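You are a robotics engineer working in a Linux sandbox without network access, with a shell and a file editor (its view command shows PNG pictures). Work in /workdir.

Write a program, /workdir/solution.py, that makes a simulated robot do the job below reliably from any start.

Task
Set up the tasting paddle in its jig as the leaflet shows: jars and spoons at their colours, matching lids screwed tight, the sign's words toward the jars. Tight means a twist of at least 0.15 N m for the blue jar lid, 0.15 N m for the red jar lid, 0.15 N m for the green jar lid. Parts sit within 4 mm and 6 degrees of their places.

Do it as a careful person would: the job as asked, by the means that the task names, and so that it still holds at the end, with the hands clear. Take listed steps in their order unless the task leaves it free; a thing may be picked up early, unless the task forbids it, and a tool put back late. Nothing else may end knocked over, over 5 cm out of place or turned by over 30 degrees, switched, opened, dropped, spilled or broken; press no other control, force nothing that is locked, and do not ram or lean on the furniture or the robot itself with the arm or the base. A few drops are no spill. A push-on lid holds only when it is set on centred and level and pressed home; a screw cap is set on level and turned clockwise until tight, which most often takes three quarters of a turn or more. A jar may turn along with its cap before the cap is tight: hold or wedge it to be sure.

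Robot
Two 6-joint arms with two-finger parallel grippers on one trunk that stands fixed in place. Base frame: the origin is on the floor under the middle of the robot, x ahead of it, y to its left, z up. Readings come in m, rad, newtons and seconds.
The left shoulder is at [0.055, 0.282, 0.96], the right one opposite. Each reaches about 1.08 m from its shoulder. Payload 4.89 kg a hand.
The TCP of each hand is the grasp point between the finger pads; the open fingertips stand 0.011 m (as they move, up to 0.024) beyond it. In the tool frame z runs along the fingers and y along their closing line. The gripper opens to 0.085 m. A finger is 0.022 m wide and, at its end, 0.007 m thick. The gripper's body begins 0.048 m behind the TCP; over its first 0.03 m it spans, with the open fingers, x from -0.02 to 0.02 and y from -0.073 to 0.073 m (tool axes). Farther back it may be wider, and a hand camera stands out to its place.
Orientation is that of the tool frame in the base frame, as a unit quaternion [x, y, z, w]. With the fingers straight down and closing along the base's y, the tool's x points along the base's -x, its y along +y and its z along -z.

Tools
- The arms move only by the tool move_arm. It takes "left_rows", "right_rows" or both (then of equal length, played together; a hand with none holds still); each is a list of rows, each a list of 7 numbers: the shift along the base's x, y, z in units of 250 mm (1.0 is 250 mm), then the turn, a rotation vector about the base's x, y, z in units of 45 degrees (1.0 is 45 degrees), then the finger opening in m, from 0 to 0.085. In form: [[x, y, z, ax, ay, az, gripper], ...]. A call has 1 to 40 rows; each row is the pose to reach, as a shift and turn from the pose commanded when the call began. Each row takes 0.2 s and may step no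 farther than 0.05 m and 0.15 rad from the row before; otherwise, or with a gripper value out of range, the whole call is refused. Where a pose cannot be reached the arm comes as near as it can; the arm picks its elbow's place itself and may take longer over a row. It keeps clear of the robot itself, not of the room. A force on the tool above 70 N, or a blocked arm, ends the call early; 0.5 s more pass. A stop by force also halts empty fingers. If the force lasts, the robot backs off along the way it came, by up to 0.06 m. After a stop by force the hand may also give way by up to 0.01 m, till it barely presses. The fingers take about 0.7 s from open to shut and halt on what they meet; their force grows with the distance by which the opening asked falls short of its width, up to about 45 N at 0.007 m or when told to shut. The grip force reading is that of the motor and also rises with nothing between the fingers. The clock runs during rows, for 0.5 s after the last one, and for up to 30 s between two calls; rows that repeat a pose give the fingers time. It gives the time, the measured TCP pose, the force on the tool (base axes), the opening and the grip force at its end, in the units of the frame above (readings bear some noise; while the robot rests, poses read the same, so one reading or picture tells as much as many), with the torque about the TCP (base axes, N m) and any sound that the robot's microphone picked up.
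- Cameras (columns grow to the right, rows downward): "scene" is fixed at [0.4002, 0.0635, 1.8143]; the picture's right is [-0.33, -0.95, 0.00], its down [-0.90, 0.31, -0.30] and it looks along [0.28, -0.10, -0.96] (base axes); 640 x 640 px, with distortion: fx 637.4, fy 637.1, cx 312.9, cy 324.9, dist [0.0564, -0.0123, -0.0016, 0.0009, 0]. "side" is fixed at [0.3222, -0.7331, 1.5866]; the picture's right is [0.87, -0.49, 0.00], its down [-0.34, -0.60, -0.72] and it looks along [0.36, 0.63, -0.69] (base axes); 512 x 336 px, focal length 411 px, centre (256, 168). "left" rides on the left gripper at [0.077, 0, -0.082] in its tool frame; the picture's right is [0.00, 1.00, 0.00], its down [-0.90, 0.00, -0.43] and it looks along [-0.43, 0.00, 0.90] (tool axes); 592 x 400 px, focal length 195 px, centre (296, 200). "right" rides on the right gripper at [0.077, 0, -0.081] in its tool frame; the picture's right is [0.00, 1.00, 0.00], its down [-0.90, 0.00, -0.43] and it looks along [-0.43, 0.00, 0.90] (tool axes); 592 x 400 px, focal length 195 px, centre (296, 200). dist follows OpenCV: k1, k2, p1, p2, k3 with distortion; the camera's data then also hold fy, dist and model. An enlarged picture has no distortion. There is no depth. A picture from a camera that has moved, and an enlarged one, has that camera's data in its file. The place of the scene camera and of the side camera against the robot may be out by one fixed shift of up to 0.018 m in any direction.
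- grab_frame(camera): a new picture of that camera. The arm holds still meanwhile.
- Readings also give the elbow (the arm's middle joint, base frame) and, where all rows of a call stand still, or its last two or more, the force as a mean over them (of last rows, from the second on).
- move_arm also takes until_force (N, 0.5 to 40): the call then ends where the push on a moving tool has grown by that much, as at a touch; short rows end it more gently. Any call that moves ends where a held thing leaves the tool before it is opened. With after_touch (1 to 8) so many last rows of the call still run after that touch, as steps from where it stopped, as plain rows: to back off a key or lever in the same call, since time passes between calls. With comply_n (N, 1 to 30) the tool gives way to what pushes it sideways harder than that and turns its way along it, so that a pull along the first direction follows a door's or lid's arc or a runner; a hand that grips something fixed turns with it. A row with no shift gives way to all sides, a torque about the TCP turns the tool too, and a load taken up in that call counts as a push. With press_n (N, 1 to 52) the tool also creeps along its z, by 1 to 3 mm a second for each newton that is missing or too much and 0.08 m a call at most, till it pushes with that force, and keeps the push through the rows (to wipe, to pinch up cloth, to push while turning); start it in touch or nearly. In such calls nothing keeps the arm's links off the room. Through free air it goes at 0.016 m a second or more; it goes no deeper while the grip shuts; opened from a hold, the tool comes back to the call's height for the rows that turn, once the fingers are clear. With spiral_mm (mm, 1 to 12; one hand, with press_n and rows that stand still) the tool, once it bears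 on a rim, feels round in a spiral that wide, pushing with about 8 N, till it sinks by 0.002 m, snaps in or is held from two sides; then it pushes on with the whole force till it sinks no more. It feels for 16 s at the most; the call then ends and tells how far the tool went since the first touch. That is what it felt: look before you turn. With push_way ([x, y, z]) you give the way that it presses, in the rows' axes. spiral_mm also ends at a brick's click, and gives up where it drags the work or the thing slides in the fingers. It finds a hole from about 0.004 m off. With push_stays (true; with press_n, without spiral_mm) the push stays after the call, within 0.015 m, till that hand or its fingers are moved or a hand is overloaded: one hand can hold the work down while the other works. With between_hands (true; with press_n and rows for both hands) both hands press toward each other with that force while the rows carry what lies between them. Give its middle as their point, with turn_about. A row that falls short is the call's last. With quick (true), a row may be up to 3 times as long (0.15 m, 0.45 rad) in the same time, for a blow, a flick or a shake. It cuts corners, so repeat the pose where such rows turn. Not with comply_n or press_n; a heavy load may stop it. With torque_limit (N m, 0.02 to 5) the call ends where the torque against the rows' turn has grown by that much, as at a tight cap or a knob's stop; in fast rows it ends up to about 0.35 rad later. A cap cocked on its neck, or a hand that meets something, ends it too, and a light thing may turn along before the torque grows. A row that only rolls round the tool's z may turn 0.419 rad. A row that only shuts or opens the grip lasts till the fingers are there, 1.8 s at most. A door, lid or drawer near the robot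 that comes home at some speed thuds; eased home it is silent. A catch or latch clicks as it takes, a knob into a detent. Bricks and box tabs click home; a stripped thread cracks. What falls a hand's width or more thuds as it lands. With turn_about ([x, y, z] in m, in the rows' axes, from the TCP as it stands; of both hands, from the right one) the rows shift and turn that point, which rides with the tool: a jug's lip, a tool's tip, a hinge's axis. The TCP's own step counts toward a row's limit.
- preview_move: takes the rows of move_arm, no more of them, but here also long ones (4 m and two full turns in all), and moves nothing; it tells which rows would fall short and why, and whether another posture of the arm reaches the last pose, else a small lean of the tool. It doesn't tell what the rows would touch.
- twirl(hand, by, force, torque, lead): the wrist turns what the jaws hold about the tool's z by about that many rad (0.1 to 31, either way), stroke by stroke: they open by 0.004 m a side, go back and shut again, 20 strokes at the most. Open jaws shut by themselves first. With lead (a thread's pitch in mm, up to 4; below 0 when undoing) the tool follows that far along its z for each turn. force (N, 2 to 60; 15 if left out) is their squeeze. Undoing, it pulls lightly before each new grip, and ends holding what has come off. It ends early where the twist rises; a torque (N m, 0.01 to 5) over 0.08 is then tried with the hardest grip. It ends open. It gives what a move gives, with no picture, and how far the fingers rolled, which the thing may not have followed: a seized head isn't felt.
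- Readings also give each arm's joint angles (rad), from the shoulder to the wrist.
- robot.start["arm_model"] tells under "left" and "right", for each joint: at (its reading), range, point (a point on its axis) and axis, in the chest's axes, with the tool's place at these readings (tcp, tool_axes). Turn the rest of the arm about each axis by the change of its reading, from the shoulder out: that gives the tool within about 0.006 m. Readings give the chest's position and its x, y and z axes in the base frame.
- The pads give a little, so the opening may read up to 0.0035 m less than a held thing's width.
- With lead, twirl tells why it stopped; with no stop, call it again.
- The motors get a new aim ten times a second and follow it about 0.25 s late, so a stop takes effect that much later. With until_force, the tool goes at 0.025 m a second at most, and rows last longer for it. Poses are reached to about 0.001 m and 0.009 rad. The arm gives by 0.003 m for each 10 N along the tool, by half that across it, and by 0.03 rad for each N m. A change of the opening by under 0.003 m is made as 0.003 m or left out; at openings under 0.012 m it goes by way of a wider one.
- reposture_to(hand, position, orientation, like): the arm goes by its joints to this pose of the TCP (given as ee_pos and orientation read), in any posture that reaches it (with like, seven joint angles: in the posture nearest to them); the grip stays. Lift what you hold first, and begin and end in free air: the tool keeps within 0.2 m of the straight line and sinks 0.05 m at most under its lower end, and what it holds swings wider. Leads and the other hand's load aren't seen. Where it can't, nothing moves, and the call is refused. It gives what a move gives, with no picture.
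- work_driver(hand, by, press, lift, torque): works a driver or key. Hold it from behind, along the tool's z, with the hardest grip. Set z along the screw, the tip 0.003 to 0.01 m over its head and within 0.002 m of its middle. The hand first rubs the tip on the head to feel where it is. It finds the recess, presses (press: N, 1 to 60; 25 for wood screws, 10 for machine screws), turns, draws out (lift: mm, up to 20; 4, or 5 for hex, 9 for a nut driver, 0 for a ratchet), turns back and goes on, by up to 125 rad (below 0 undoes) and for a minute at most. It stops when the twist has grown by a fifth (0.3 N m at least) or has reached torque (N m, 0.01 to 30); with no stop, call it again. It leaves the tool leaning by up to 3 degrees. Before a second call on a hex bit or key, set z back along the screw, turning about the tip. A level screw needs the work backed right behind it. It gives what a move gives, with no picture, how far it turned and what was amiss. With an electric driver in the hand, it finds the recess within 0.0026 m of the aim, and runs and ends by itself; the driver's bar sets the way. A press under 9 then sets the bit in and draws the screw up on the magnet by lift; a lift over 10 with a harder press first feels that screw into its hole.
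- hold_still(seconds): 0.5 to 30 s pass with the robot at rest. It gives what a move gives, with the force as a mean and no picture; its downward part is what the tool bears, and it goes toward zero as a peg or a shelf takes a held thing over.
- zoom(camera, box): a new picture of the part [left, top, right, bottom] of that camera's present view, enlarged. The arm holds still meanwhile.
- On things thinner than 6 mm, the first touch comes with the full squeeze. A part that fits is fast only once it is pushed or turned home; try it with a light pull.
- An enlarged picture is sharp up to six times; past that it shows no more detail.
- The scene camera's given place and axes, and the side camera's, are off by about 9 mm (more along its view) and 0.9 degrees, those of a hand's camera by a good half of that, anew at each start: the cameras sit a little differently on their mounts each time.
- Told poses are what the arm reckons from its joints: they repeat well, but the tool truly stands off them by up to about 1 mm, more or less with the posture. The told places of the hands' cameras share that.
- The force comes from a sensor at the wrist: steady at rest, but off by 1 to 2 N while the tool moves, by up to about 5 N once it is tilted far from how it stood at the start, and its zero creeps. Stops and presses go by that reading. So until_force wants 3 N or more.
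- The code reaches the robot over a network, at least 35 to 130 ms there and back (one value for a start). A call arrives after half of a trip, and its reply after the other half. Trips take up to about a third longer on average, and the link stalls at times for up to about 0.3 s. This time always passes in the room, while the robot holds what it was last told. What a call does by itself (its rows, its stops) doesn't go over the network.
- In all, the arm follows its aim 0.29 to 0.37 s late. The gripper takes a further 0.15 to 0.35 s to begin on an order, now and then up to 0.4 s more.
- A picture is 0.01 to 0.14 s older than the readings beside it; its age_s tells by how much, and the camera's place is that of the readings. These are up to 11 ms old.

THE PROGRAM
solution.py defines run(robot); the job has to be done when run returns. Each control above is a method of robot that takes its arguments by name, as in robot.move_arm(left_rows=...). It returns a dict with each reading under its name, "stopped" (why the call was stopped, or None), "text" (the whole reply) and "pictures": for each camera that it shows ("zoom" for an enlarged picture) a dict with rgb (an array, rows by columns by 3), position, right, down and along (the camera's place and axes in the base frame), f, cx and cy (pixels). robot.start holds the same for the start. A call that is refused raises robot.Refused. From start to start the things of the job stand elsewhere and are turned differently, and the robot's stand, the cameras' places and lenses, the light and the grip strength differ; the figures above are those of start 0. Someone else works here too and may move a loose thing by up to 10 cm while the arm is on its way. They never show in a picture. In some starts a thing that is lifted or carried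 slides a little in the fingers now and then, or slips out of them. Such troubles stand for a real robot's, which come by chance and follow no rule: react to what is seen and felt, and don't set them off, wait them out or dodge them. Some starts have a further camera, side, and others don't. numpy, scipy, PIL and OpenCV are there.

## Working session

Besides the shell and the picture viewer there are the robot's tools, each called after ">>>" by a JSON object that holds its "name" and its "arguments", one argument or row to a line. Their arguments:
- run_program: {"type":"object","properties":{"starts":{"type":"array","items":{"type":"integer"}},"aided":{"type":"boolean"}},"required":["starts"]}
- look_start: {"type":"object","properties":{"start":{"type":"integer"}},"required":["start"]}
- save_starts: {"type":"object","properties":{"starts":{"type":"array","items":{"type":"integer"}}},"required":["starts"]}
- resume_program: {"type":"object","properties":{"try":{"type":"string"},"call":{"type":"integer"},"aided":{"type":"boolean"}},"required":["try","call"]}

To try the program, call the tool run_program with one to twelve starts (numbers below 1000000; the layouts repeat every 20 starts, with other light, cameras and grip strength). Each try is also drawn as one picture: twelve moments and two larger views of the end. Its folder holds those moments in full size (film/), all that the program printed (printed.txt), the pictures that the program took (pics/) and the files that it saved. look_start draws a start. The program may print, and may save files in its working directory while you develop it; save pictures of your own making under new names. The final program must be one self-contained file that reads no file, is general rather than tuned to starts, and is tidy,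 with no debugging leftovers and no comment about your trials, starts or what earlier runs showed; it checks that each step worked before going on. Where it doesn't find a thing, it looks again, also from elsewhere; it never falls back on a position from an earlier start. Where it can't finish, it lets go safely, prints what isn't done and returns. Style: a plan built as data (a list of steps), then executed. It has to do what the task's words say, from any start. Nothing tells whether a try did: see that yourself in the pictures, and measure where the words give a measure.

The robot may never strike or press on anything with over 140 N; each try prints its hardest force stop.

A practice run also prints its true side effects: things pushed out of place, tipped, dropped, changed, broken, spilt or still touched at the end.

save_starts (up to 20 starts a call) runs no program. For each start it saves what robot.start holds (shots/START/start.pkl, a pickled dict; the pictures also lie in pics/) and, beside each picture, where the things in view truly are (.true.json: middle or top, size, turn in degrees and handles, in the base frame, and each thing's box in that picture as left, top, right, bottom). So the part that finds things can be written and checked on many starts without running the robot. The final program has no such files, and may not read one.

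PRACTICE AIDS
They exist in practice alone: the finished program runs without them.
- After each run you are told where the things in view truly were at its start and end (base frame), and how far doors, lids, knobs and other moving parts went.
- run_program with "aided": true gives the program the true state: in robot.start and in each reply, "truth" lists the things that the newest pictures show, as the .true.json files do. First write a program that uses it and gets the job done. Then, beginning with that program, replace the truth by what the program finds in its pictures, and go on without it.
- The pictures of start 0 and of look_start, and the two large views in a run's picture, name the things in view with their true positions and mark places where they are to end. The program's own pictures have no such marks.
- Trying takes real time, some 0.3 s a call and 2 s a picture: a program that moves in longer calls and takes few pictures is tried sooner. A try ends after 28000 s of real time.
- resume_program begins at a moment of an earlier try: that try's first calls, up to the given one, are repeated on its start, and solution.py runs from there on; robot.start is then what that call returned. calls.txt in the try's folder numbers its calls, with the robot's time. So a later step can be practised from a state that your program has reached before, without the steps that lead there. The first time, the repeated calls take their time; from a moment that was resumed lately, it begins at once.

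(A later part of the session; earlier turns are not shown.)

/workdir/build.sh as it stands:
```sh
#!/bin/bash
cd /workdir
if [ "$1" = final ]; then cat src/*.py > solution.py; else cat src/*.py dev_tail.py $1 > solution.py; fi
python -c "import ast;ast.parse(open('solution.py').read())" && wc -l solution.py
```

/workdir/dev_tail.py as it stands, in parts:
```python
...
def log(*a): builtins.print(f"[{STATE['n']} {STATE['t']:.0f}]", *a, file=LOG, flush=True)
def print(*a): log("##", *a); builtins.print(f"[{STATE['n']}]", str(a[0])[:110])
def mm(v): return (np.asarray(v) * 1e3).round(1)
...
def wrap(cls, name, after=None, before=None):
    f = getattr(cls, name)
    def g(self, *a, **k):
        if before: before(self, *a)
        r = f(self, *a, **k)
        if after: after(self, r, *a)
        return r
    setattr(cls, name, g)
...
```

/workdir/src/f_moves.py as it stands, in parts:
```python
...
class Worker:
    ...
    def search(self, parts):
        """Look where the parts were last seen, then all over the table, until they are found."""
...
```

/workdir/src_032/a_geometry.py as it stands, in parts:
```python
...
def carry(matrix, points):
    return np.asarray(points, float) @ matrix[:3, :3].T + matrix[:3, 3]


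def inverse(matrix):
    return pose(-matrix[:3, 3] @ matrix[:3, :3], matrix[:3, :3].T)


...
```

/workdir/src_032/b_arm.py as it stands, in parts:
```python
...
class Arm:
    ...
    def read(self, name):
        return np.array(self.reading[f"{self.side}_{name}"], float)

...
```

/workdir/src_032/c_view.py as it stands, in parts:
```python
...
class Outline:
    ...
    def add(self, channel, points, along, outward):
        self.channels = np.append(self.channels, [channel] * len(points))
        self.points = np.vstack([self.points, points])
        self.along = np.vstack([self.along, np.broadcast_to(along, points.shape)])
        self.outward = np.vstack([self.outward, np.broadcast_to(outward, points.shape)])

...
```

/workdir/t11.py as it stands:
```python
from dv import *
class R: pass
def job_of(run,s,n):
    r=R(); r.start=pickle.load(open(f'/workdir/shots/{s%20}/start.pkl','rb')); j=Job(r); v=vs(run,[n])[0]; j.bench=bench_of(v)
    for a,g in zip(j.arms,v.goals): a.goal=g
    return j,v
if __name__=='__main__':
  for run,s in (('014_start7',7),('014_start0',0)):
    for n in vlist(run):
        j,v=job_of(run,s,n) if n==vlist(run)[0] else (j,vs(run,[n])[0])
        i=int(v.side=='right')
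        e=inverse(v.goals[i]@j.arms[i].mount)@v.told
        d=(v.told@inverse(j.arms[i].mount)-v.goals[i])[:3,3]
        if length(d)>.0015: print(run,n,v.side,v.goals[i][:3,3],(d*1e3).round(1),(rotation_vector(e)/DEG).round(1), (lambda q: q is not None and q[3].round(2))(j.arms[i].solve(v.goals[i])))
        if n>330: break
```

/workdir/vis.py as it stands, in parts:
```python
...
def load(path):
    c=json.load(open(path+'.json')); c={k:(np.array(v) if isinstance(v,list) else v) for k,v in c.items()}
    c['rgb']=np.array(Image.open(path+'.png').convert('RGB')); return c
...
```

```bash
cd /workdir && python t43.py green,red,blue | sed 's/ [0-9.]*s top/ /g'; echo; python t43.py green,blue,red | sed 's/ [0-9.]*s top/ /g'
```

```text
 0 gj 0b       60 | rj 0b       60 | bj near     60 | gl near     96 | rl 1b       96 | bl 0b       96
 1 gj 0b       60 | rj 1b       60 | bj near     60 | gl NONE/6   76 | rl NONE/32  96 | bl 0b       76
 2 gj NONE/32  91 | rj NONE/24  60 | bj 0b       60 | gl NONE/0   76 | r*l near     76 | bl 0b       76
 3 gj 0b       60 | rj 1b       60 | bj 1b       60 | gl NONE/0   76 | rl NONE/26  96 | bl 0b       76
 4 gj 0b       60 | rj NONE/30  60 | bj 0b       60 | gl NONE/12  96 | rl NONE/38  96 | bl 0b       96
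 5 gj 0b       60 | rj 1b       60 | bj near     60 | gl NONE/10  76 | rl NONE/36  96 | bl 0b       76
 6 gj 0b       60 | rj 1b       60 | bj near     60 | gl NONE/0   76 | rl NONE/28  96 | bl 0b       76
 7 gj 0b       60 | rj 1b       60 | bj 0b       60 | gl 1b       96 | r*l near     96 | bl 1b       96
 8 gj 0b       60 | rj NONE/30  80 | bj 0b       60 | gl NONE/16  76 | rl NONE/38  96 | bl 0b       76
 9 gj NONE/28 180 | rj NONE/30  80 | bj 0b       60 | gl near     76 | rl 1b       76 | bl 0b       76
10 gj 0b       60 | rj 1b       60 | bj near     60 | gl near     96 | rl NONE/26  96 | bl 0b       96
11 gj 0b       60 | rj 1b       60 | bj near     60 | gl NONE/0   76 | rl NONE/38  96 | bl 0b       76
12 gj 0b       60 | rj 1b       60 | bj 1b       60 | gl NONE/6   76 | rl NONE/32  96 | bl 0b       76
13 gj 0b       60 | rj 1b       60 | bj 0b       60 | gl near     76 | rl 1b       76 | bl 0b       76
14 gj 0b       60 | rj 1b       60 | bj 1b       60 | gl near     96 | rl NONE/32  96 | bl 0b       96
15 gj 0b       60 | rj 1b       60 | bj near     60 | gl 1b       96 | rl 0b       96 | bl 1b       96
16 gj 0b       60 | rj NONE/40  80 | bj near     60 | gl 1b       96 | rl 1b       96 | bl 0b       96
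17 gj 0b       60 | rj NONE/36  80 | bj 0b       60 | gl NONE/6   76 | r*l near     76 | bl 0b       76
18 gj 0b       60 | rj 1b       60 | bj 0b       60 | gl near     76 | rl 1b       76 | bl 1b       76
19 gj NONE/28  80 | rj NONE/36  61 | bj 0b       60 | gl near     76 | rl 1b       76 | bl 1b       76

 0 gj 0b       60 | bj near     60 | rj 0b       60 | gl near     96 | bl 0b       96 | rl 0b       96
 1 gj 0b       60 | bj near     60 | rj 1b       60 | gl NONE/6   76 | bl 0b       76 | rl 1b       76
 2 gj NONE/32  91 | bj 0b       60 | rj 1b       60 | gl NONE/0   76 | bl 0b       76 | r*l near     76
 3 gj 0b       60 | bj 1b       60 | rj 0b       60 | gl NONE/0   76 | bl 0b       76 | rl 1b       76
 4 gj 0b       60 | bj 0b       60 | rj 1b       60 | gl NONE/12  96 | bl 0b       96 | rl 1b       96
 5 gj 0b       60 | bj near     60 | rj 1b       60 | gl NONE/10  76 | bl 0b       76 | rl 1b       76
 6 gj 0b       60 | bj near     60 | rj 1b       60 | gl NONE/0   76 | bl 0b       76 | rl 1b       76
 7 gj 0b       60 | bj 0b       60 | rj 1b       60 | gl 1b       96 | bl 1b       96 | r*l near     96
 8 gj 0b       60 | bj 0b       60 | rj 0b       60 | gl NONE/16  76 | bl 0b       76 | rl 1b       76
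 9 gj NONE/28 180 | bj 0b       60 | rj 1b       60 | gl near     76 | bl 0b       76 | rl 1b       76
10 gj 0b       60 | bj near     60 | rj 1b       60 | gl near     96 | bl 0b       96 | rl 1b       96
11 gj 0b       60 | bj near     60 | rj 1b       60 | gl NONE/0   76 | bl 0b       76 | rl 1b       76
12 gj 0b       60 | bj 1b       60 | rj 0b       60 | gl NONE/6   76 | bl 0b       76 | rl 1b       76
13 gj 0b       60 | bj 0b       60 | rj 0b       60 | gl near     76 | bl 0b       76 | rl 1b       76
14 gj 0b       60 | bj 1b       60 | rj 1b       60 | gl near     96 | bl 0b       96 | rl 1b       96
15 gj 0b       60 | bj near     60 | rj 1b       60 | gl 1b       96 | bl 1b       96 | rl 0b       96
16 gj 0b       60 | bj near     60 | rj 1b       60 | gl 1b       96 | bl 0b       96 | rl 1b       96
17 gj 0b       60 | bj 0b       60 | rj 0b       60 | gl NONE/6   76 | bl 0b       76 | r*l near     76
18 gj 0b       60 | bj 0b       60 | rj 1b       60 | gl near     76 | bl 1b       76 | rl 1b       76
19 gj NONE/28  80 | bj 0b       60 | rj 1b       60 | gl near     76 | bl 1b       76 | rl 1b       76
```

```bash
cd /workdir && grep -h -o -E "(jar|lid|spoon|sign): it (is no longer where it was|was moved)" runs/0{17,18,25,29,30,31,32}*/printed.txt | sort | uniq -c; grep -l "no longer" runs/*/printed.txt; python - <<'EOF'
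import glob,pickle,os,numpy as np
# in the aided runs: which loose parts changed place between two pictures, and what was the arm heading for
for d in sorted(glob.glob('/workdir/runs/0[123][0789]_start*')):
    if os.path.basename(d)[:3] not in ('017','018','029','030'): continue
    first={};done=set();log=open(d+'/log.txt').read().split('\n')
    routes=[(int(l[1:].split()[0]),' '.join(l.split()[3:5])) for l in log if '] route' in l]
    for f in sorted(glob.glob(d+'/v[0-9]*.pkl')):
        n=int(os.path.basename(f)[1:-4]); T=pickle.load(open(f,'rb'))['truth']
        for k,t in T.items():
            if not any(w in k for w in('jar','spoon','sign')): continue
            c=np.array(t['centre']); first.setdefault(k,c)
            if k not in done and np.linalg.norm(c-first[k])>.008:
                done.add(k); cur=[r for m,r in routes if m<n][-1:]
                name='sign' if 'sign' in k else k.split()[0]+' '+k.split()[-1]
                taken=any(r.startswith(name) for m,r in routes if m<n)
                if not taken: print(os.path.basename(d),n,k,(c-first[k]).round(3),'while',cur)
EOF
```

```text
     16 jar: it was moved
      4 lid: it is no longer where it was
      3 lid: it was moved
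runs/018_start22/printed.txt
runs/019_start28/printed.txt
runs/029_start2004/printed.txt
runs/029_start2028/printed.txt
```

```bash
cd /workdir && cat >> dev_tail.py <<'EOF'
wrap(Job, "bring_near", lambda s, r, arm, seat: log("  near", arm.load[0].name, mm(carry(inverse(s.bench.paddle.pose), (arm.goal @ arm.load[1])[:3, 3]))))
def _lg(s):
    for a in s.arms:
        if a.load: log("  let_go", a.load[0].name, mm(carry(inverse(s.bench.paddle.pose), (a.goal @ a.load[1])[:3, 3])), round(a.opening, 4))
wrap(Job, "let_go", None, _lg)
EOF
./build.sh && awk 'length>120' src/*.py
```

```text
1820 solution.py
```

>>> {"name": "run_program", "arguments": {
  "starts": [4005,4013,3018,2033,1002,1018,2019,3,16,18,4,7],
  "aided": true
}}

```text
start 4005: the program ran to its end; ended at 969 s after 470 calls; force stops 0; side effects: none; picture: runs/033_start4005/film.png
truly, at the start (base frame, m): blue sample jar middle [0.653, 0.257, 0.773], turned -56.0 degrees; blue tasting spoon middle [0.763, -0.245, 0.798], turned -90.0 degrees; red sample jar middle [0.741, 0.456, 0.769], turned 13.0 degrees; red tasting spoon middle [0.763, -0.125, 0.798], turned -90.0 degrees; green sample jar middle [0.559, 0.307, 0.773], turned 138.0 degrees; green tasting spoon middle [0.763, -0.185, 0.798], turned -90.0 degrees; tasting sign middle [0.783, 0.335, 0.8], turned -90.0 degrees; blue jar lid middle [0.578, -0.107, 0.755], turned 29.0 degrees; red jar lid middle [0.598, -0.322, 0.747], turned -176.0 degrees; green jar lid middle [0.67, -0.135, 0.755], turned -90.0 degrees; walnut paddle middle [0.71, 0.075, 0.761], turned -90.0 degrees; tasting board middle [0.675, 0.075, 0.752], turned -90.0 degrees
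truly, at the end (base frame, m): blue sample jar middle [0.693, 0.154, 0.783], turned -95.0 degrees; blue tasting spoon middle [0.726, 0.12, 0.807], turned -90.0 degrees; red sample jar middle [0.693, 0.076, 0.783], turned -17.0 degrees; red tasting spoon middle [0.726, 0.042, 0.807], turned -90.0 degrees; green sample jar middle [0.693, -0.002, 0.783], turned 95.0 degrees; green tasting spoon middle [0.727, -0.036, 0.807], turned -90.0 degrees; tasting sign middle [0.757, 0.077, 0.81], turned -90.0 degrees; blue jar lid middle [0.693, 0.154, 0.805], turned -13.0 degrees; red jar lid middle [0.693, 0.076, 0.805], turned -146.0 degrees; green jar lid middle [0.693, -0.002, 0.805], turned -139.0 degrees; orange t-shirt middle [0.665, -0.628, 0.768], its own corners (two of the hem, then the upper outer ends) [[0.667, -0.584, 0.742], [0.655, -0.654, 0.741], [0.731, -0.605, 0.751], [0.695, -0.554, 0.741]], the middle of its top edge [0.699, -0.572, 0.754], 19% lying open
[470] The paddle is set up.

start 4013: the program ran to its end; ended at 981 s after 461 calls; force stops 0; side effects: none; picture: runs/033_start4013/film.png
truly, at the start (base frame, m): blue sample jar middle [0.645, 0.366, 0.773], turned 22.0 degrees; blue tasting spoon middle [0.763, -0.195, 0.798], turned -90.0 degrees; red sample jar middle [0.631, 0.438, 0.773], turned -107.0 degrees; red tasting spoon middle [0.763, -0.075, 0.798], turned -90.0 degrees; green sample jar middle [0.564, 0.29, 0.773], turned 178.0 degrees; green tasting spoon middle [0.763, -0.135, 0.798], turned -90.0 degrees; tasting sign middle [0.783, 0.385, 0.8], turned -90.0 degrees; blue jar lid middle [0.528, -0.114, 0.755], turned 31.0 degrees; red jar lid middle [0.671, -0.25, 0.752], turned 76.0 degrees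; green jar lid middle [0.655, -0.049, 0.755], turned -170.0 degrees; walnut paddle middle [0.71, 0.125, 0.761], turned -90.0 degrees; tasting board middle [0.675, 0.125, 0.752], turned -90.0 degrees
truly, at the end (base frame, m): blue sample jar middle [0.693, 0.205, 0.783], turned -34.0 degrees; blue tasting spoon middle [0.727, 0.171, 0.807], turned -90.0 degrees; red sample jar middle [0.693, 0.127, 0.783], turned -166.0 degrees; red tasting spoon middle [0.727, 0.093, 0.807], turned -90.0 degrees; green sample jar middle [0.693, 0.049, 0.783], turned 108.0 degrees; green tasting spoon middle [0.728, 0.015, 0.807], turned -90.0 degrees; tasting sign middle [0.758, 0.126, 0.81], turned -90.0 degrees; blue jar lid middle [0.693, 0.205, 0.805], turned -26.0 degrees; red jar lid middle [0.693, 0.127, 0.805], turned 94.0 degrees; green jar lid middle [0.693, 0.049, 0.805], turned -171.0 degrees; orange t-shirt middle [0.665, -0.578, 0.768], its own corners (two of the hem, then the upper outer ends) [[0.667, -0.534, 0.742], [0.655, -0.604, 0.741], [0.731, -0.555, 0.751], [0.695, -0.504, 0.741]], the middle of its top edge [0.699, -0.522, 0.754], 19% lying open
[461] The paddle is set up.

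start 3018: the program ran to its end; ended at 934 s after 457 calls; force stops 0; side effects: none; picture: runs/033_start3018/film.png
truly, at the start (base frame, m): blue sample jar middle [0.683, 0.303, 0.773], turned 2.0 degrees; blue tasting spoon middle [0.813, -0.245, 0.798], turned -90.0 degrees; red sample jar middle [0.687, 0.367, 0.773], turned 21.0 degrees; red tasting spoon middle [0.813, -0.125, 0.798], turned -90.0 degrees; green sample jar middle [0.604, 0.251, 0.773], turned -172.0 degrees; green tasting spoon middle [0.813, -0.185, 0.798], turned -90.0 degrees; tasting sign middle [0.833, 0.335, 0.8], turned -90.0 degrees; blue jar lid middle [0.571, -0.15, 0.754], turned 4.0 degrees; red jar lid middle [0.737, -0.2, 0.755], turned 14.0 degrees; green jar lid middle [0.701, -0.117, 0.755], turned -4.0 degrees; walnut paddle middle [0.76, 0.075, 0.761], turned -90.0 degrees; tasting board middle [0.725, 0.075, 0.752], turned -90.0 degrees
truly, at the end (base frame, m): blue sample jar middle [0.744, 0.155, 0.783], turned -19.0 degrees; blue tasting spoon middle [0.78, 0.12, 0.807], turned -90.0 degrees; red sample jar middle [0.744, 0.077, 0.783], turned -51.0 degrees; red tasting spoon middle [0.78, 0.042, 0.807], turned -90.0 degrees; green sample jar middle [0.743, -0.001, 0.783], turned 122.0 degrees; green tasting spoon middle [0.778, -0.036, 0.807], turned -90.0 degrees; tasting sign middle [0.808, 0.076, 0.81], turned -90.0 degrees; blue jar lid middle [0.744, 0.155, 0.805], turned -64.0 degrees; red jar lid middle [0.744, 0.077, 0.805], turned -55.0 degrees; green jar lid middle [0.743, -0.001, 0.805], turned -26.0 degrees; orange t-shirt middle [0.715, -0.628, 0.768], its own corners (two of the hem, then the upper outer ends) [[0.717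, -0.584, 0.742], [0.705, -0.654, 0.741], [0.781, -0.605, 0.751], [0.745, -0.554, 0.741]], the middle of its top edge [0.749, -0.572, 0.754], 19% lying open
[457] The paddle is set up.

start 2033: the program ran to its end; ended at 958 s after 459 calls; force stops 0; side effects: none; picture: runs/033_start2033/film.png
truly, at the start (base frame, m): blue sample jar middle [0.645, 0.366, 0.773], turned 22.0 degrees; blue tasting spoon middle [0.763, -0.195, 0.798], turned -90.0 degrees; red sample jar middle [0.631, 0.438, 0.773], turned -107.0 degrees; red tasting spoon middle [0.763, -0.075, 0.798], turned -90.0 degrees; green sample jar middle [0.564, 0.29, 0.773], turned 178.0 degrees; green tasting spoon middle [0.763, -0.135, 0.798], turned -90.0 degrees; tasting sign middle [0.783, 0.385, 0.8], turned -90.0 degrees; blue jar lid middle [0.528, -0.114, 0.755], turned 31.0 degrees; red jar lid middle [0.671, -0.25, 0.752], turned 76.0 degrees; green jar lid middle [0.655, -0.049, 0.755], turned -170.0 degrees; tasting board middle [0.675, 0.125, 0.752], turned -90.0 degrees; walnut paddle middle [0.71, 0.125, 0.761], turned -90.0 degrees
truly, at the end (base frame, m): blue sample jar middle [0.693, 0.205, 0.783], turned -33.0 degrees; blue tasting spoon middle [0.726, 0.171, 0.807], turned -90.0 degrees; red sample jar middle [0.694, 0.127, 0.783], turned -161.0 degrees; red tasting spoon middle [0.726, 0.093, 0.807], turned -90.0 degrees; green sample jar middle [0.694, 0.049, 0.783], turned 110.0 degrees; green tasting spoon middle [0.728, 0.014, 0.807], turned -90.0 degrees; tasting sign middle [0.758, 0.127, 0.81], turned -90.0 degrees; blue jar lid middle [0.693, 0.205, 0.805], turned -25.0 degrees; red jar lid middle [0.694, 0.127, 0.805], turned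 94.0 degrees; green jar lid middle [0.694, 0.049, 0.805], turned -164.0 degrees; orange t-shirt middle [0.665, -0.578, 0.768], its own corners (two of the hem, then the upper outer ends) [[0.667, -0.534, 0.742], [0.655, -0.604, 0.741], [0.731, -0.555, 0.751], [0.695, -0.504, 0.741]], the middle of its top edge [0.699, -0.522, 0.754], 19% lying open
[459] The paddle is set up.

start 1002: the program ran to its end; ended at 1128 s after 521 calls; force stops 0; side effects: none; picture: runs/033_start1002/film.png
truly, at the start (base frame, m): blue sample jar middle [0.723, 0.343, 0.773], turned -42.0 degrees; blue tasting spoon middle [0.863, -0.195, 0.798], turned -90.0 degrees; red sample jar middle [0.847, 0.407, 0.773], turned -178.0 degrees; red tasting spoon middle [0.863, -0.075, 0.798], turned -90.0 degrees; green sample jar middle [0.586, 0.368, 0.762], turned 88.0 degrees; green tasting spoon middle [0.863, -0.135, 0.798], turned -90.0 degrees; tasting sign middle [0.883, 0.385, 0.8], turned -90.0 degrees; blue jar lid middle [0.685, 0.002, 0.755], turned 178.0 degrees; red jar lid middle [0.791, -0.192, 0.755], turned -43.0 degrees; green jar lid middle [0.703, -0.079, 0.755], turned -2.0 degrees; orange t-shirt middle [0.765, -0.578, 0.768], its own corners (two of the hem, then the upper outer ends) [[0.767, -0.534, 0.742], [0.755, -0.604, 0.741], [0.831, -0.555, 0.751], [0.795, -0.504, 0.741]], the middle of its top edge [0.799, -0.522, 0.754], 19% lying open
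truly, at the end (base frame, m): blue sample jar middle [0.793, 0.205, 0.783], turned -89.0 degrees; blue tasting spoon middle [0.828, 0.17, 0.807], turned -90.0 degrees; red sample jar middle [0.793, 0.127, 0.783], turned 114.0 degrees; red tasting spoon middle [0.827, 0.092, 0.807], turned -90.0 degrees; green sample jar middle [0.793, 0.049, 0.783], turned 70.0 degrees; green tasting spoon middle [0.827, 0.015, 0.807], turned -90.0 degrees; tasting sign middle [0.858, 0.126, 0.81], turned -90.0 degrees; blue jar lid middle [0.793, 0.205, 0.805], turned 111.0 degrees; red jar lid middle [0.793, 0.127, 0.805], turned -113.0 degrees; green jar lid middle [0.793, 0.049, 0.805], turned -63.0 degrees; orange t-shirt middle [0.765, -0.578, 0.768], its own corners (two of the hem, then the upper outer ends) [[0.767, -0.534, 0.742], [0.755, -0.604, 0.741], [0.831, -0.555, 0.751], [0.795, -0.504, 0.741]], the middle of its top edge [0.799, -0.522, 0.754], 19% lying open
[195] blue lid: it was moved
[521] The paddle is set up.

start 1018: the program ran to its end; ended at 1006 s after 475 calls; force stops 0; side effects: none; picture: runs/033_start1018/film.png
truly, at the start (base frame, m): blue sample jar middle [0.683, 0.303, 0.773], turned 2.0 degrees; blue tasting spoon middle [0.813, -0.245, 0.798], turned -90.0 degrees; red sample jar middle [0.687, 0.367, 0.773], turned 21.0 degrees; red tasting spoon middle [0.813, -0.125, 0.798], turned -90.0 degrees; green sample jar middle [0.604, 0.251, 0.773], turned -172.0 degrees; green tasting spoon middle [0.813, -0.185, 0.798], turned -90.0 degrees; tasting sign middle [0.833, 0.335, 0.8], turned -90.0 degrees; blue jar lid middle [0.571, -0.15, 0.754], turned 4.0 degrees; red jar lid middle [0.737, -0.2, 0.755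], turned 14.0 degrees; green jar lid middle [0.701, -0.117, 0.755], turned -4.0 degrees; walnut paddle middle [0.76, 0.075, 0.761], turned -90.0 degrees; tasting board middle [0.725, 0.075, 0.752], turned -90.0 degrees; tasting leaflet middle [1.055, -0.014, 0.873], turned -93.0 degrees
truly, at the end (base frame, m): blue sample jar middle [0.744, 0.155, 0.783], turned -19.0 degrees; blue tasting spoon middle [0.778, 0.12, 0.807], turned -90.0 degrees; red sample jar middle [0.744, 0.077, 0.783], turned -47.0 degrees; red tasting spoon middle [0.776, 0.043, 0.807], turned -90.0 degrees; green sample jar middle [0.743, -0.001, 0.783], turned 118.0 degrees; green tasting spoon middle [0.778, -0.035, 0.807], turned -89.0 degrees; tasting sign middle [0.808, 0.077, 0.81], turned -90.0 degrees; blue jar lid middle [0.744, 0.155, 0.805], turned -85.0 degrees; red jar lid middle [0.744, 0.077, 0.805], turned -54.0 degrees; green jar lid middle [0.743, -0.001, 0.805], turned -22.0 degrees; orange t-shirt middle [0.715, -0.628, 0.768], its own corners (two of the hem, then the upper outer ends) [[0.717, -0.584, 0.742], [0.705, -0.654, 0.741], [0.781, -0.605, 0.751], [0.745, -0.554, 0.741]], the middle of its top edge [0.749, -0.572, 0.754], 19% lying open
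[140] green jar: it was moved
[475] The paddle is set up.

start 2019: the program ran to its end; ended at 996 s after 485 calls; force stops 0; side effects: none; picture: runs/033_start2019/film.png
truly, at the start (base frame, m): blue sample jar middle [0.587, 0.298, 0.773], turned -21.0 degrees; blue tasting spoon middle [0.763, -0.195, 0.798], turned -90.0 degrees; red sample jar middle [0.652, 0.495, 0.771], turned -124.0 degrees; red tasting spoon middle [0.763, -0.075, 0.798], turned -90.0 degrees; green sample jar middle [0.501, 0.361, 0.765], turned 159.0 degrees; green tasting spoon middle [0.763, -0.135, 0.798], turned -90.0 degrees; tasting sign middle [0.783, 0.385, 0.8], turned -90.0 degrees; blue jar lid middle [0.523, -0.047, 0.755], turned -126.0 degrees; red jar lid middle [0.655, -0.175, 0.755], turned -90.0 degrees; green jar lid middle [0.66, -0.069, 0.755], turned 163.0 degrees; walnut paddle middle [0.71, 0.125, 0.761], turned -90.0 degrees; tasting board middle [0.675, 0.125, 0.752], turned -90.0 degrees
truly, at the end (base frame, m): blue sample jar middle [0.693, 0.205, 0.783], turned -88.0 degrees; blue tasting spoon middle [0.728, 0.171, 0.807], turned -90.0 degrees; red sample jar middle [0.693, 0.127, 0.783], turned 137.0 degrees; red tasting spoon middle [0.726, 0.092, 0.807], turned -90.0 degrees; green sample jar middle [0.693, 0.049, 0.783], turned 106.0 degrees; green tasting spoon middle [0.729, 0.015, 0.807], turned -90.0 degrees; tasting sign middle [0.758, 0.126, 0.81], turned -90.0 degrees; blue jar lid middle [0.693, 0.205, 0.805], turned 159.0 degrees; red jar lid middle [0.693, 0.127, 0.805], turned -146.0 degrees; green jar lid middle [0.693, 0.049, 0.805], turned 155.0 degrees; orange t-shirt middle [0.665, -0.578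, 0.768], its own corners (two of the hem, then the upper outer ends) [[0.667, -0.534, 0.742], [0.655, -0.604, 0.741], [0.731, -0.555, 0.751], [0.695, -0.504, 0.741]], the middle of its top edge [0.699, -0.522, 0.754], 19% lying open
[485] The paddle is set up.

start 3: the program ran to its end; ended at 1049 s after 493 calls; force stops 0; side effects: none; picture: runs/033_start3/film.png
truly, at the start (base frame, m): blue sample jar middle [0.773, 0.308, 0.773], turned -179.0 degrees; blue tasting spoon middle [0.863, -0.245, 0.798], turned -90.0 degrees; red sample jar middle [0.725, 0.375, 0.773], turned 33.0 degrees; red tasting spoon middle [0.863, -0.125, 0.798], turned -90.0 degrees; green sample jar middle [0.63, 0.228, 0.773], turned 113.0 degrees; green tasting spoon middle [0.863, -0.185, 0.798], turned -90.0 degrees; tasting sign middle [0.883, 0.335, 0.8], turned -90.0 degrees; blue jar lid middle [0.688, -0.052, 0.755], turned 75.0 degrees; red jar lid middle [0.707, -0.233, 0.755], turned -80.0 degrees; green jar lid middle [0.77, -0.135, 0.755], turned -90.0 degrees; tasting board middle [0.775, 0.075, 0.752], turned -90.0 degrees; walnut paddle middle [0.81, 0.075, 0.761], turned -90.0 degrees
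truly, at the end (base frame, m): blue sample jar middle [0.793, 0.155, 0.783], turned 114.0 degrees; blue tasting spoon middle [0.827, 0.12, 0.807], turned -90.0 degrees; red sample jar middle [0.793, 0.077, 0.783], turned -31.0 degrees; red tasting spoon middle [0.827, 0.042, 0.807], turned -90.0 degrees; green sample jar middle [0.792, -0.001, 0.783], turned 57.0 degrees; green tasting spoon middle [0.827, -0.035, 0.807], turned -90.0 degrees; tasting sign middle [0.858, 0.076, 0.81], turned -90.0 degrees; blue jar lid middle [0.793, 0.155, 0.805], turned 9.0 degrees; red jar lid middle [0.793, 0.077, 0.805], turned -144.0 degrees; green jar lid middle [0.792, -0.001, 0.805], turned -146.0 degrees; orange t-shirt middle [0.765, -0.628, 0.768], its own corners (two of the hem, then the upper outer ends) [[0.767, -0.584, 0.742], [0.755, -0.654, 0.741], [0.831, -0.605, 0.751], [0.795, -0.554, 0.741]], the middle of its top edge [0.799, -0.572, 0.754], 19% lying open
[88] blue jar: the left arm was stopped on its way: stopped in row 11 (left hand): the held thing left the tool; th
[493] The paddle is set up.

start 16: the program ran to its end; ended at 993 s after 465 calls; force stops 0; side effects: none; picture: runs/033_start16/film.png
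truly, at the start (base frame, m): blue sample jar middle [0.79, 0.211, 0.773], turned -143.0 degrees; blue tasting spoon middle [0.863, -0.295, 0.798], turned -90.0 degrees; red sample jar middle [0.798, 0.283, 0.773], turned -117.0 degrees; red tasting spoon middle [0.863, -0.175, 0.798], turned -90.0 degrees; green sample jar middle [0.601, 0.185, 0.769], turned 66.0 degrees; green tasting spoon middle [0.863, -0.235, 0.798], turned -90.0 degrees; tasting sign middle [0.883, 0.285, 0.8], turned -90.0 degrees; blue jar lid middle [0.635, -0.183, 0.755], turned -138.0 degrees; red jar lid middle [0.741, -0.27, 0.755], turned -105.0 degrees; green jar lid middle [0.709, -0.172, 0.755], turned 26.0 degrees; tasting board middle [0.775, 0.025, 0.752], turned -90.0 degrees; walnut paddle middle [0.81, 0.025, 0.761], turned -90.0 degrees
truly, at the end (base frame, m): blue sample jar middle [0.794, 0.105, 0.783], turned 133.0 degrees; blue tasting spoon middle [0.83, 0.07, 0.807], turned -90.0 degrees; red sample jar middle [0.794, 0.027, 0.783], turned 173.0 degrees; red tasting spoon middle [0.828, -0.008, 0.807], turned -90.0 degrees; green sample jar middle [0.793, -0.051, 0.783], turned -10.0 degrees; green tasting spoon middle [0.828, -0.085, 0.807], turned -90.0 degrees; tasting sign middle [0.858, 0.026, 0.81], turned -90.0 degrees; blue jar lid middle [0.794, 0.105, 0.805], turned 156.0 degrees; red jar lid middle [0.794, 0.027, 0.805], turned -174.0 degrees; green jar lid middle [0.793, -0.051, 0.805], turned -41.0 degrees
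[465] The paddle is set up.

start 18: the program ran to its end; ended at 952 s after 455 calls; force stops 0; side effects: none; picture: runs/033_start18/film.png
truly, at the start (base frame, m): blue sample jar middle [0.683, 0.303, 0.773], turned 2.0 degrees; blue tasting spoon middle [0.813, -0.245, 0.798], turned -90.0 degrees; red sample jar middle [0.687, 0.367, 0.773], turned 21.0 degrees; red tasting spoon middle [0.813, -0.125, 0.798], turned -90.0 degrees; green sample jar middle [0.604, 0.251, 0.773], turned -172.0 degrees; green tasting spoon middle [0.813, -0.185, 0.798], turned -90.0 degrees; tasting sign middle [0.833, 0.335, 0.8], turned -90.0 degrees; blue jar lid middle [0.571, -0.15, 0.754], turned 4.0 degrees; red jar lid middle [0.737, -0.2, 0.755], turned 14.0 degrees; green jar lid middle [0.701, -0.117, 0.755], turned -4.0 degrees; tasting board middle [0.725, 0.075, 0.752], turned -90.0 degrees; walnut paddle middle [0.76, 0.075, 0.761], turned -90.0 degrees
truly, at the end (base frame, m): blue sample jar middle [0.743, 0.155, 0.783], turned -11.0 degrees; blue tasting spoon middle [0.778, 0.121, 0.807], turned -89.0 degrees; red sample jar middle [0.744, 0.077, 0.783], turned -46.0 degrees; red tasting spoon middle [0.78, 0.042, 0.807], turned -90.0 degrees; green sample jar middle [0.743, -0.001, 0.783], turned 126.0 degrees; green tasting spoon middle [0.78, -0.036, 0.807], turned -90.0 degrees; tasting sign middle [0.807, 0.077, 0.81], turned -90.0 degrees; blue jar lid middle [0.743, 0.155, 0.805], turned -74.0 degrees; red jar lid middle [0.744, 0.077, 0.805], turned -53.0 degrees; green jar lid middle [0.743, -0.001, 0.805], turned -20.0 degrees; orange t-shirt middle [0.715, -0.628, 0.768], its own corners (two of the hem, then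 the upper outer ends) [[0.717, -0.584, 0.742], [0.705, -0.654, 0.741], [0.781, -0.605, 0.751], [0.745, -0.554, 0.741]], the middle of its top edge [0.749, -0.572, 0.754], 19% lying open
[455] The paddle is set up.

start 4: the program ran to its end; ended at 987 s after 474 calls; force stops 0; side effects: none; picture: runs/033_start4/film.png
truly, at the start (base frame, m): blue sample jar middle [0.61, 0.3, 0.773], turned 129.0 degrees; blue tasting spoon middle [0.763, -0.245, 0.798], turned -90.0 degrees; red sample jar middle [0.693, 0.404, 0.773], turned -122.0 degrees; red tasting spoon middle [0.763, -0.125, 0.798], turned -90.0 degrees; green sample jar middle [0.513, 0.258, 0.77], turned 34.0 degrees; green tasting spoon middle [0.763, -0.185, 0.798], turned -90.0 degrees; tasting sign middle [0.783, 0.335, 0.8], turned -90.0 degrees; blue jar lid middle [0.563, -0.094, 0.755], turned -180.0 degrees; red jar lid middle [0.624, -0.281, 0.755], turned -16.0 degrees; green jar lid middle [0.629, -0.155, 0.755], turned 10.0 degrees; walnut paddle middle [0.71, 0.075, 0.761], turned -90.0 degrees; tasting board middle [0.675, 0.075, 0.752], turned -90.0 degrees
truly, at the end (base frame, m): blue sample jar middle [0.693, 0.155, 0.783], turned 74.0 degrees; blue tasting spoon middle [0.73, 0.12, 0.807], turned -90.0 degrees; red sample jar middle [0.693, 0.077, 0.783], turned 176.0 degrees; red tasting spoon middle [0.728, 0.042, 0.807], turned -90.0 degrees; green sample jar middle [0.693, -0.001, 0.783], turned -30.0 degrees; green tasting spoon middle [0.73, -0.035, 0.807], turned -90.0 degrees; tasting sign middle [0.756, 0.077, 0.81], turned -90.0 degrees; blue jar lid middle [0.693, 0.155, 0.805], turned 125.0 degrees; red jar lid middle [0.693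, 0.077, 0.805], turned -79.0 degrees; green jar lid middle [0.693, -0.001, 0.805], turned -54.0 degrees; orange t-shirt middle [0.665, -0.628, 0.768], its own corners (two of the hem, then the upper outer ends) [[0.667, -0.584, 0.742], [0.655, -0.654, 0.741], [0.731, -0.605, 0.751], [0.695, -0.554, 0.741]], the middle of its top edge [0.699, -0.572, 0.754], 19% lying open
[474] The paddle is set up.

start 7: the program ran to its end; ended at 1233 s after 551 calls; force stops 0; side effects: none; picture: runs/033_start7/film.png
truly, at the start (base frame, m): blue sample jar middle [0.792, 0.261, 0.773], turned -174.0 degrees; blue tasting spoon middle [0.913, -0.295, 0.798], turned -90.0 degrees; red sample jar middle [0.79, 0.406, 0.769], turned 4.0 degrees; red tasting spoon middle [0.913, -0.175, 0.798], turned -90.0 degrees; green sample jar middle [0.7, 0.249, 0.773], turned 0.0 degrees; green tasting spoon middle [0.913, -0.235, 0.798], turned -90.0 degrees; tasting sign middle [0.933, 0.285, 0.8], turned -90.0 degrees; blue jar lid middle [0.673, -0.194, 0.755], turned 0.0 degrees; red jar lid middle [0.837, -0.318, 0.755], turned -155.0 degrees; green jar lid middle [0.835, -0.201, 0.755], turned -143.0 degrees; tasting board middle [0.825, 0.025, 0.752], turned -90.0 degrees; walnut paddle middle [0.86, 0.025, 0.761], turned -90.0 degrees
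truly, at the end (base frame, m): blue sample jar middle [0.843, 0.105, 0.783], turned 122.0 degrees; blue tasting spoon middle [0.877, 0.07, 0.807], turned -92.0 degrees; red sample jar middle [0.843, 0.027, 0.783], turned -40.0 degrees; red tasting spoon middle [0.88, -0.008, 0.807], turned -90.0 degrees; green sample jar middle [0.843, -0.051, 0.783], turned -76.0 degrees; green tasting spoon middle [0.879, -0.086, 0.807], turned -90.0 degrees; tasting sign middle [0.907, 0.026, 0.81], turned -90.0 degrees; blue jar lid middle [0.843, 0.105, 0.805], turned -62.0 degrees; red jar lid middle [0.843, 0.027, 0.805], turned 135.0 degrees; green jar lid middle [0.843, -0.051, 0.805], turned 155.0 degrees
[249] red lid: it was moved
[493] sign: it is not seen sitting in its seat
[505] sign: it is no longer where it was
[551] The paddle is set up.
```

```bash
cd /workdir; awk -F'[][ ]' '$2>=455' runs/033_start7/log.txt | grep -v -E "anchor|follow|stroke" | cut -c1-200 | head -60; echo; grep -B4 -A8 "let_go" runs/033_start3/log.txt | cut -c1-190; echo; python - <<'EOF'
import glob,re
for d in sorted(glob.glob('/workdir/runs/033_start*')):
    for l in open(d+'/log.txt'):
        m=re.search(r'held (.*) shift \[([^\]]*)\] rot \[([^\]]*)\]',l)
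        if m and (max(abs(float(x)) for x in m[2].split())>4.5 or max(abs(float(x)) for x in m[3].split())>5): print(d[-9:],l.strip()[:170])
EOF
```

```text
[459 1027]   at sign [0.933 0.288 0.801] err [0.1 1.7 0.9] tilt 2.5/3
[459 1027] route sign left no 12 lean 30 pick yaw 89 place yaw 90 open 0.023 direct
[463 1036]   last look [1. 1.]
[466 1044]   lifted [-1.4 -0.1 31. ]
[466 1044]   near sign [ 77.  261.   57.7]
[470 1055]   witness right [ 0.6962 -0.0293  1.0125] 15
[472 1055]   held sign shift [0.4 0.9 1.6] rot [ 0.1  0.7 -0.1] [0.904 0.025 0.84 ] err [-0.3  0.3 -1.5] tilt 0.7/1 [0.98]
[476 1066]   ! move_arm {'until_force': 5} stopped in row 12 (left hand): the force on the tool changed by as much as   
[477 1068]   ! move_arm {'press_n': 7, 'push_way': [0, 0, -1]}   
[478 1085]   ! move_arm {'press_n': 7, 'push_way': [0, 0, -1], 'spiral_mm': 3}   ['the left tool went since the first touch: [0.0025, -0.0007, -0.0059]']
[478 1085]   lowered True [2.7 0.5 8.4] [-0.4 -0.8  7. ]
[487 1105] confirm sign [ 0.2 -1.7  1.5] 2.5 [0.19 0.14] [0.909 0.027 0.812] err [ 1.6  0.7 -5.8] tilt 2.5/11
[493 1116] confirm sign [ 0.8 -4.1  3.1] 3.8 [0.6  0.18] [0.909 0.024 0.814] err [ 2.2 -1.7 -4.2] tilt 3.8/11
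[493 1116] ## sign: it is not seen sitting in its seat
[505 1135] ## sign: it is no longer where it was
[511 1142]   at sign [0.909 0.028 0.819] err [1.7 1.6 1. ] tilt 11.1/11
[517 1152]   at sign [0.908 0.027 0.819] err [0.6 1.5 0.9] tilt 11.8/11
[517 1152] route sign left no 20 lean 50 pick yaw 90 place yaw 90 open 0.023 direct
[521 1167]   last look [0.2  0.35]
[524 1174]   lifted [-0. -0. 31.]
[524 1174]   near sign [47.2 -0.9 75.6]
[528 1182]   witness right [0.6927 0.0284 1.0125] 0
[530 1182]   held sign shift [-0.  -0.2 -0.4] rot [-0.1 -0.   0. ] [0.909 0.029 0.841] err [1.6 2.7 0. ] tilt 0.0/0 [1.]
[534 1194]   ! move_arm {'until_force': 5} stopped in row 19 (left hand): the force on the tool changed by as much as   
[534 1194]   lowered True [-0.4 -0.   0.3] [ 0.6 -2.3  3.3]
[543 1216] confirm sign [-0.  -0.1  0.2] 0.1 [1. 1.] [0.908 0.028 0.811] err [1.4 2.3 0.9] tilt 0.1/0
[549 1225] confirm blue lid [-0.5  1.2  0.4] 1.8 [0.8  0.95] [0.844 0.108 0.806] err [0.8 2.6 0.6] tilt 1.8/0
[549 1225] confirm red lid [-0.2  0.6  0.8] 1.4 [0.87 0.99] [0.844 0.029 0.806] err [1.  2.1 1. ] tilt 1.4/0
[549 1225] confirm green lid [-0.6  0.5  0.6] 1.5 [0.84 0.96] [ 0.843 -0.049  0.806] err [0.4 2.  0.8] tilt 1.5/0
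[549 1225] confirm blue spoon [-0.2  0.1  1.7] 0.4 [0.88 1.  ] [0.878 0.073 0.809] err [1.2 2.5 2.4] tilt 0.4/0
[549 1225] confirm red spoon [ 1.9 -0.4  1.6] 3.0 [0.82 0.55] [ 0.88  -0.006  0.809] err [0.3 2.  2.3] tilt 3.0/3
[549 1225] confirm green spoon [ 1.5 -0.1  1.2] 3.2 [0.9  0.97] [ 0.88  -0.084  0.809] err [0.7 2.3 1.9] tilt 3.2/3
[549 1225] confirm sign [ 0.1 -0.1  0.5] 0.1 [0.9 1. ] [0.908 0.028 0.811] err [1.5 2.2 1.2] tilt 0.1/0
[551 1232] ## The paddle is set up.
[551 1232] real 2106 cpu 142

[83 180]   last look [0.91]
[86 188]   lifted [ 0.  0. 31.]
[88 191]   ! move_arm {} stopped in row 11 (left hand): the held thing left the tool; the commanded   
[88 191] ## blue jar: the left arm was stopped on its way: stopped in row 11 (left hand): the held thing left the tool; the commanded pose is now the measured one
[88 191]   let_go blue jar [-109.2  140.6   34.3] 0.0329
[97 205]   at sign [0.885 0.333 0.802] err [ 1.7 -2.1  2.2] tilt 1.8/2
[97 205]   at red jar [0.726 0.374 0.775] err [ 1.2 -1.   1.7] tilt 0.8/0
[97 205]   at green jar [0.63  0.227 0.774] err [ 0.2 -1.2  1.4] tilt 0.7/0
[97 205]   at blue jar [0.716 0.242 0.775] err [ 0.1 -1.7  1.6] tilt 0.8/0
[103 222]   at blue jar [0.716 0.243 0.774] err [-0.3 -1.2  0.5] tilt 0.8/0
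[103 222] route blue jar left no 1 lean 10 pick yaw 0 place yaw 0 open 0.062 direct
[107 230]   last look [0.9]
[110 238]   lifted [ 0.  0. 31.]

start1002 [166 351]   held green jar shift [-2.3 -0.   5.4] rot [0.3 3.5 0.1] [0.793 0.045 0.808] err [ 0.2 -0.  -0.4] tilt 3.5/3 [0.45 0.75]
start1002 [497 1084]   held sign shift [-0.1 -1.6  7.4] rot [ 0.2  0.2 -0. ] [0.853 0.127 0.833] err [-2.   0.7 -0.8] tilt 0.3/1 [1.]
3_start16 [442 947]   held sign shift [1.  0.3 6.3] rot [-0.7  0.6 -0.1] [0.857 0.023 0.835] err [ 0.3 -0.6 -0.5] tilt 0.9/0 [0.99]
start2019 [358 763]   held blue spoon shift [2.3 0.1 1. ] rot [-0.1  7.5  0.1] [0.728 0.172 0.838] err [ 0.4 -1.1  2.3] tilt 7.5/8 [1.   0.98]
start2033 [117 246]   held red jar shift [-0.3  0.1 11.8] rot [ 0.3  0.6 -0. ] [0.694 0.125 0.801] err [-1.  -0.3  0.4] tilt 0.7/0 [0.83 0.73]
33_start3 [370 800]   held blue spoon shift [ 2.  -1.8 -9.8] rot [0.5 2.  0.1] [0.827 0.115 0.848] err [-1.2 -2.9 11.9] tilt 2.1/0 [0.55 0.57]
33_start4 [410 875]   held green spoon shift [0.2 1.  4.7] rot [ 0.5 -1.2 -0.1] [ 0.727 -0.037  0.833] err [ 0.2 -2.   1.3] tilt 1.3/1 [0.9  0.61]
33_start7 [372 842]   held blue spoon shift [-5.2 -4.   4.9] rot [ 0.   1.8 -0. ] [0.87  0.069 0.831] err [-3.7 -0.6 -6.4] tilt 1.8/0 [0.   0.67]
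```

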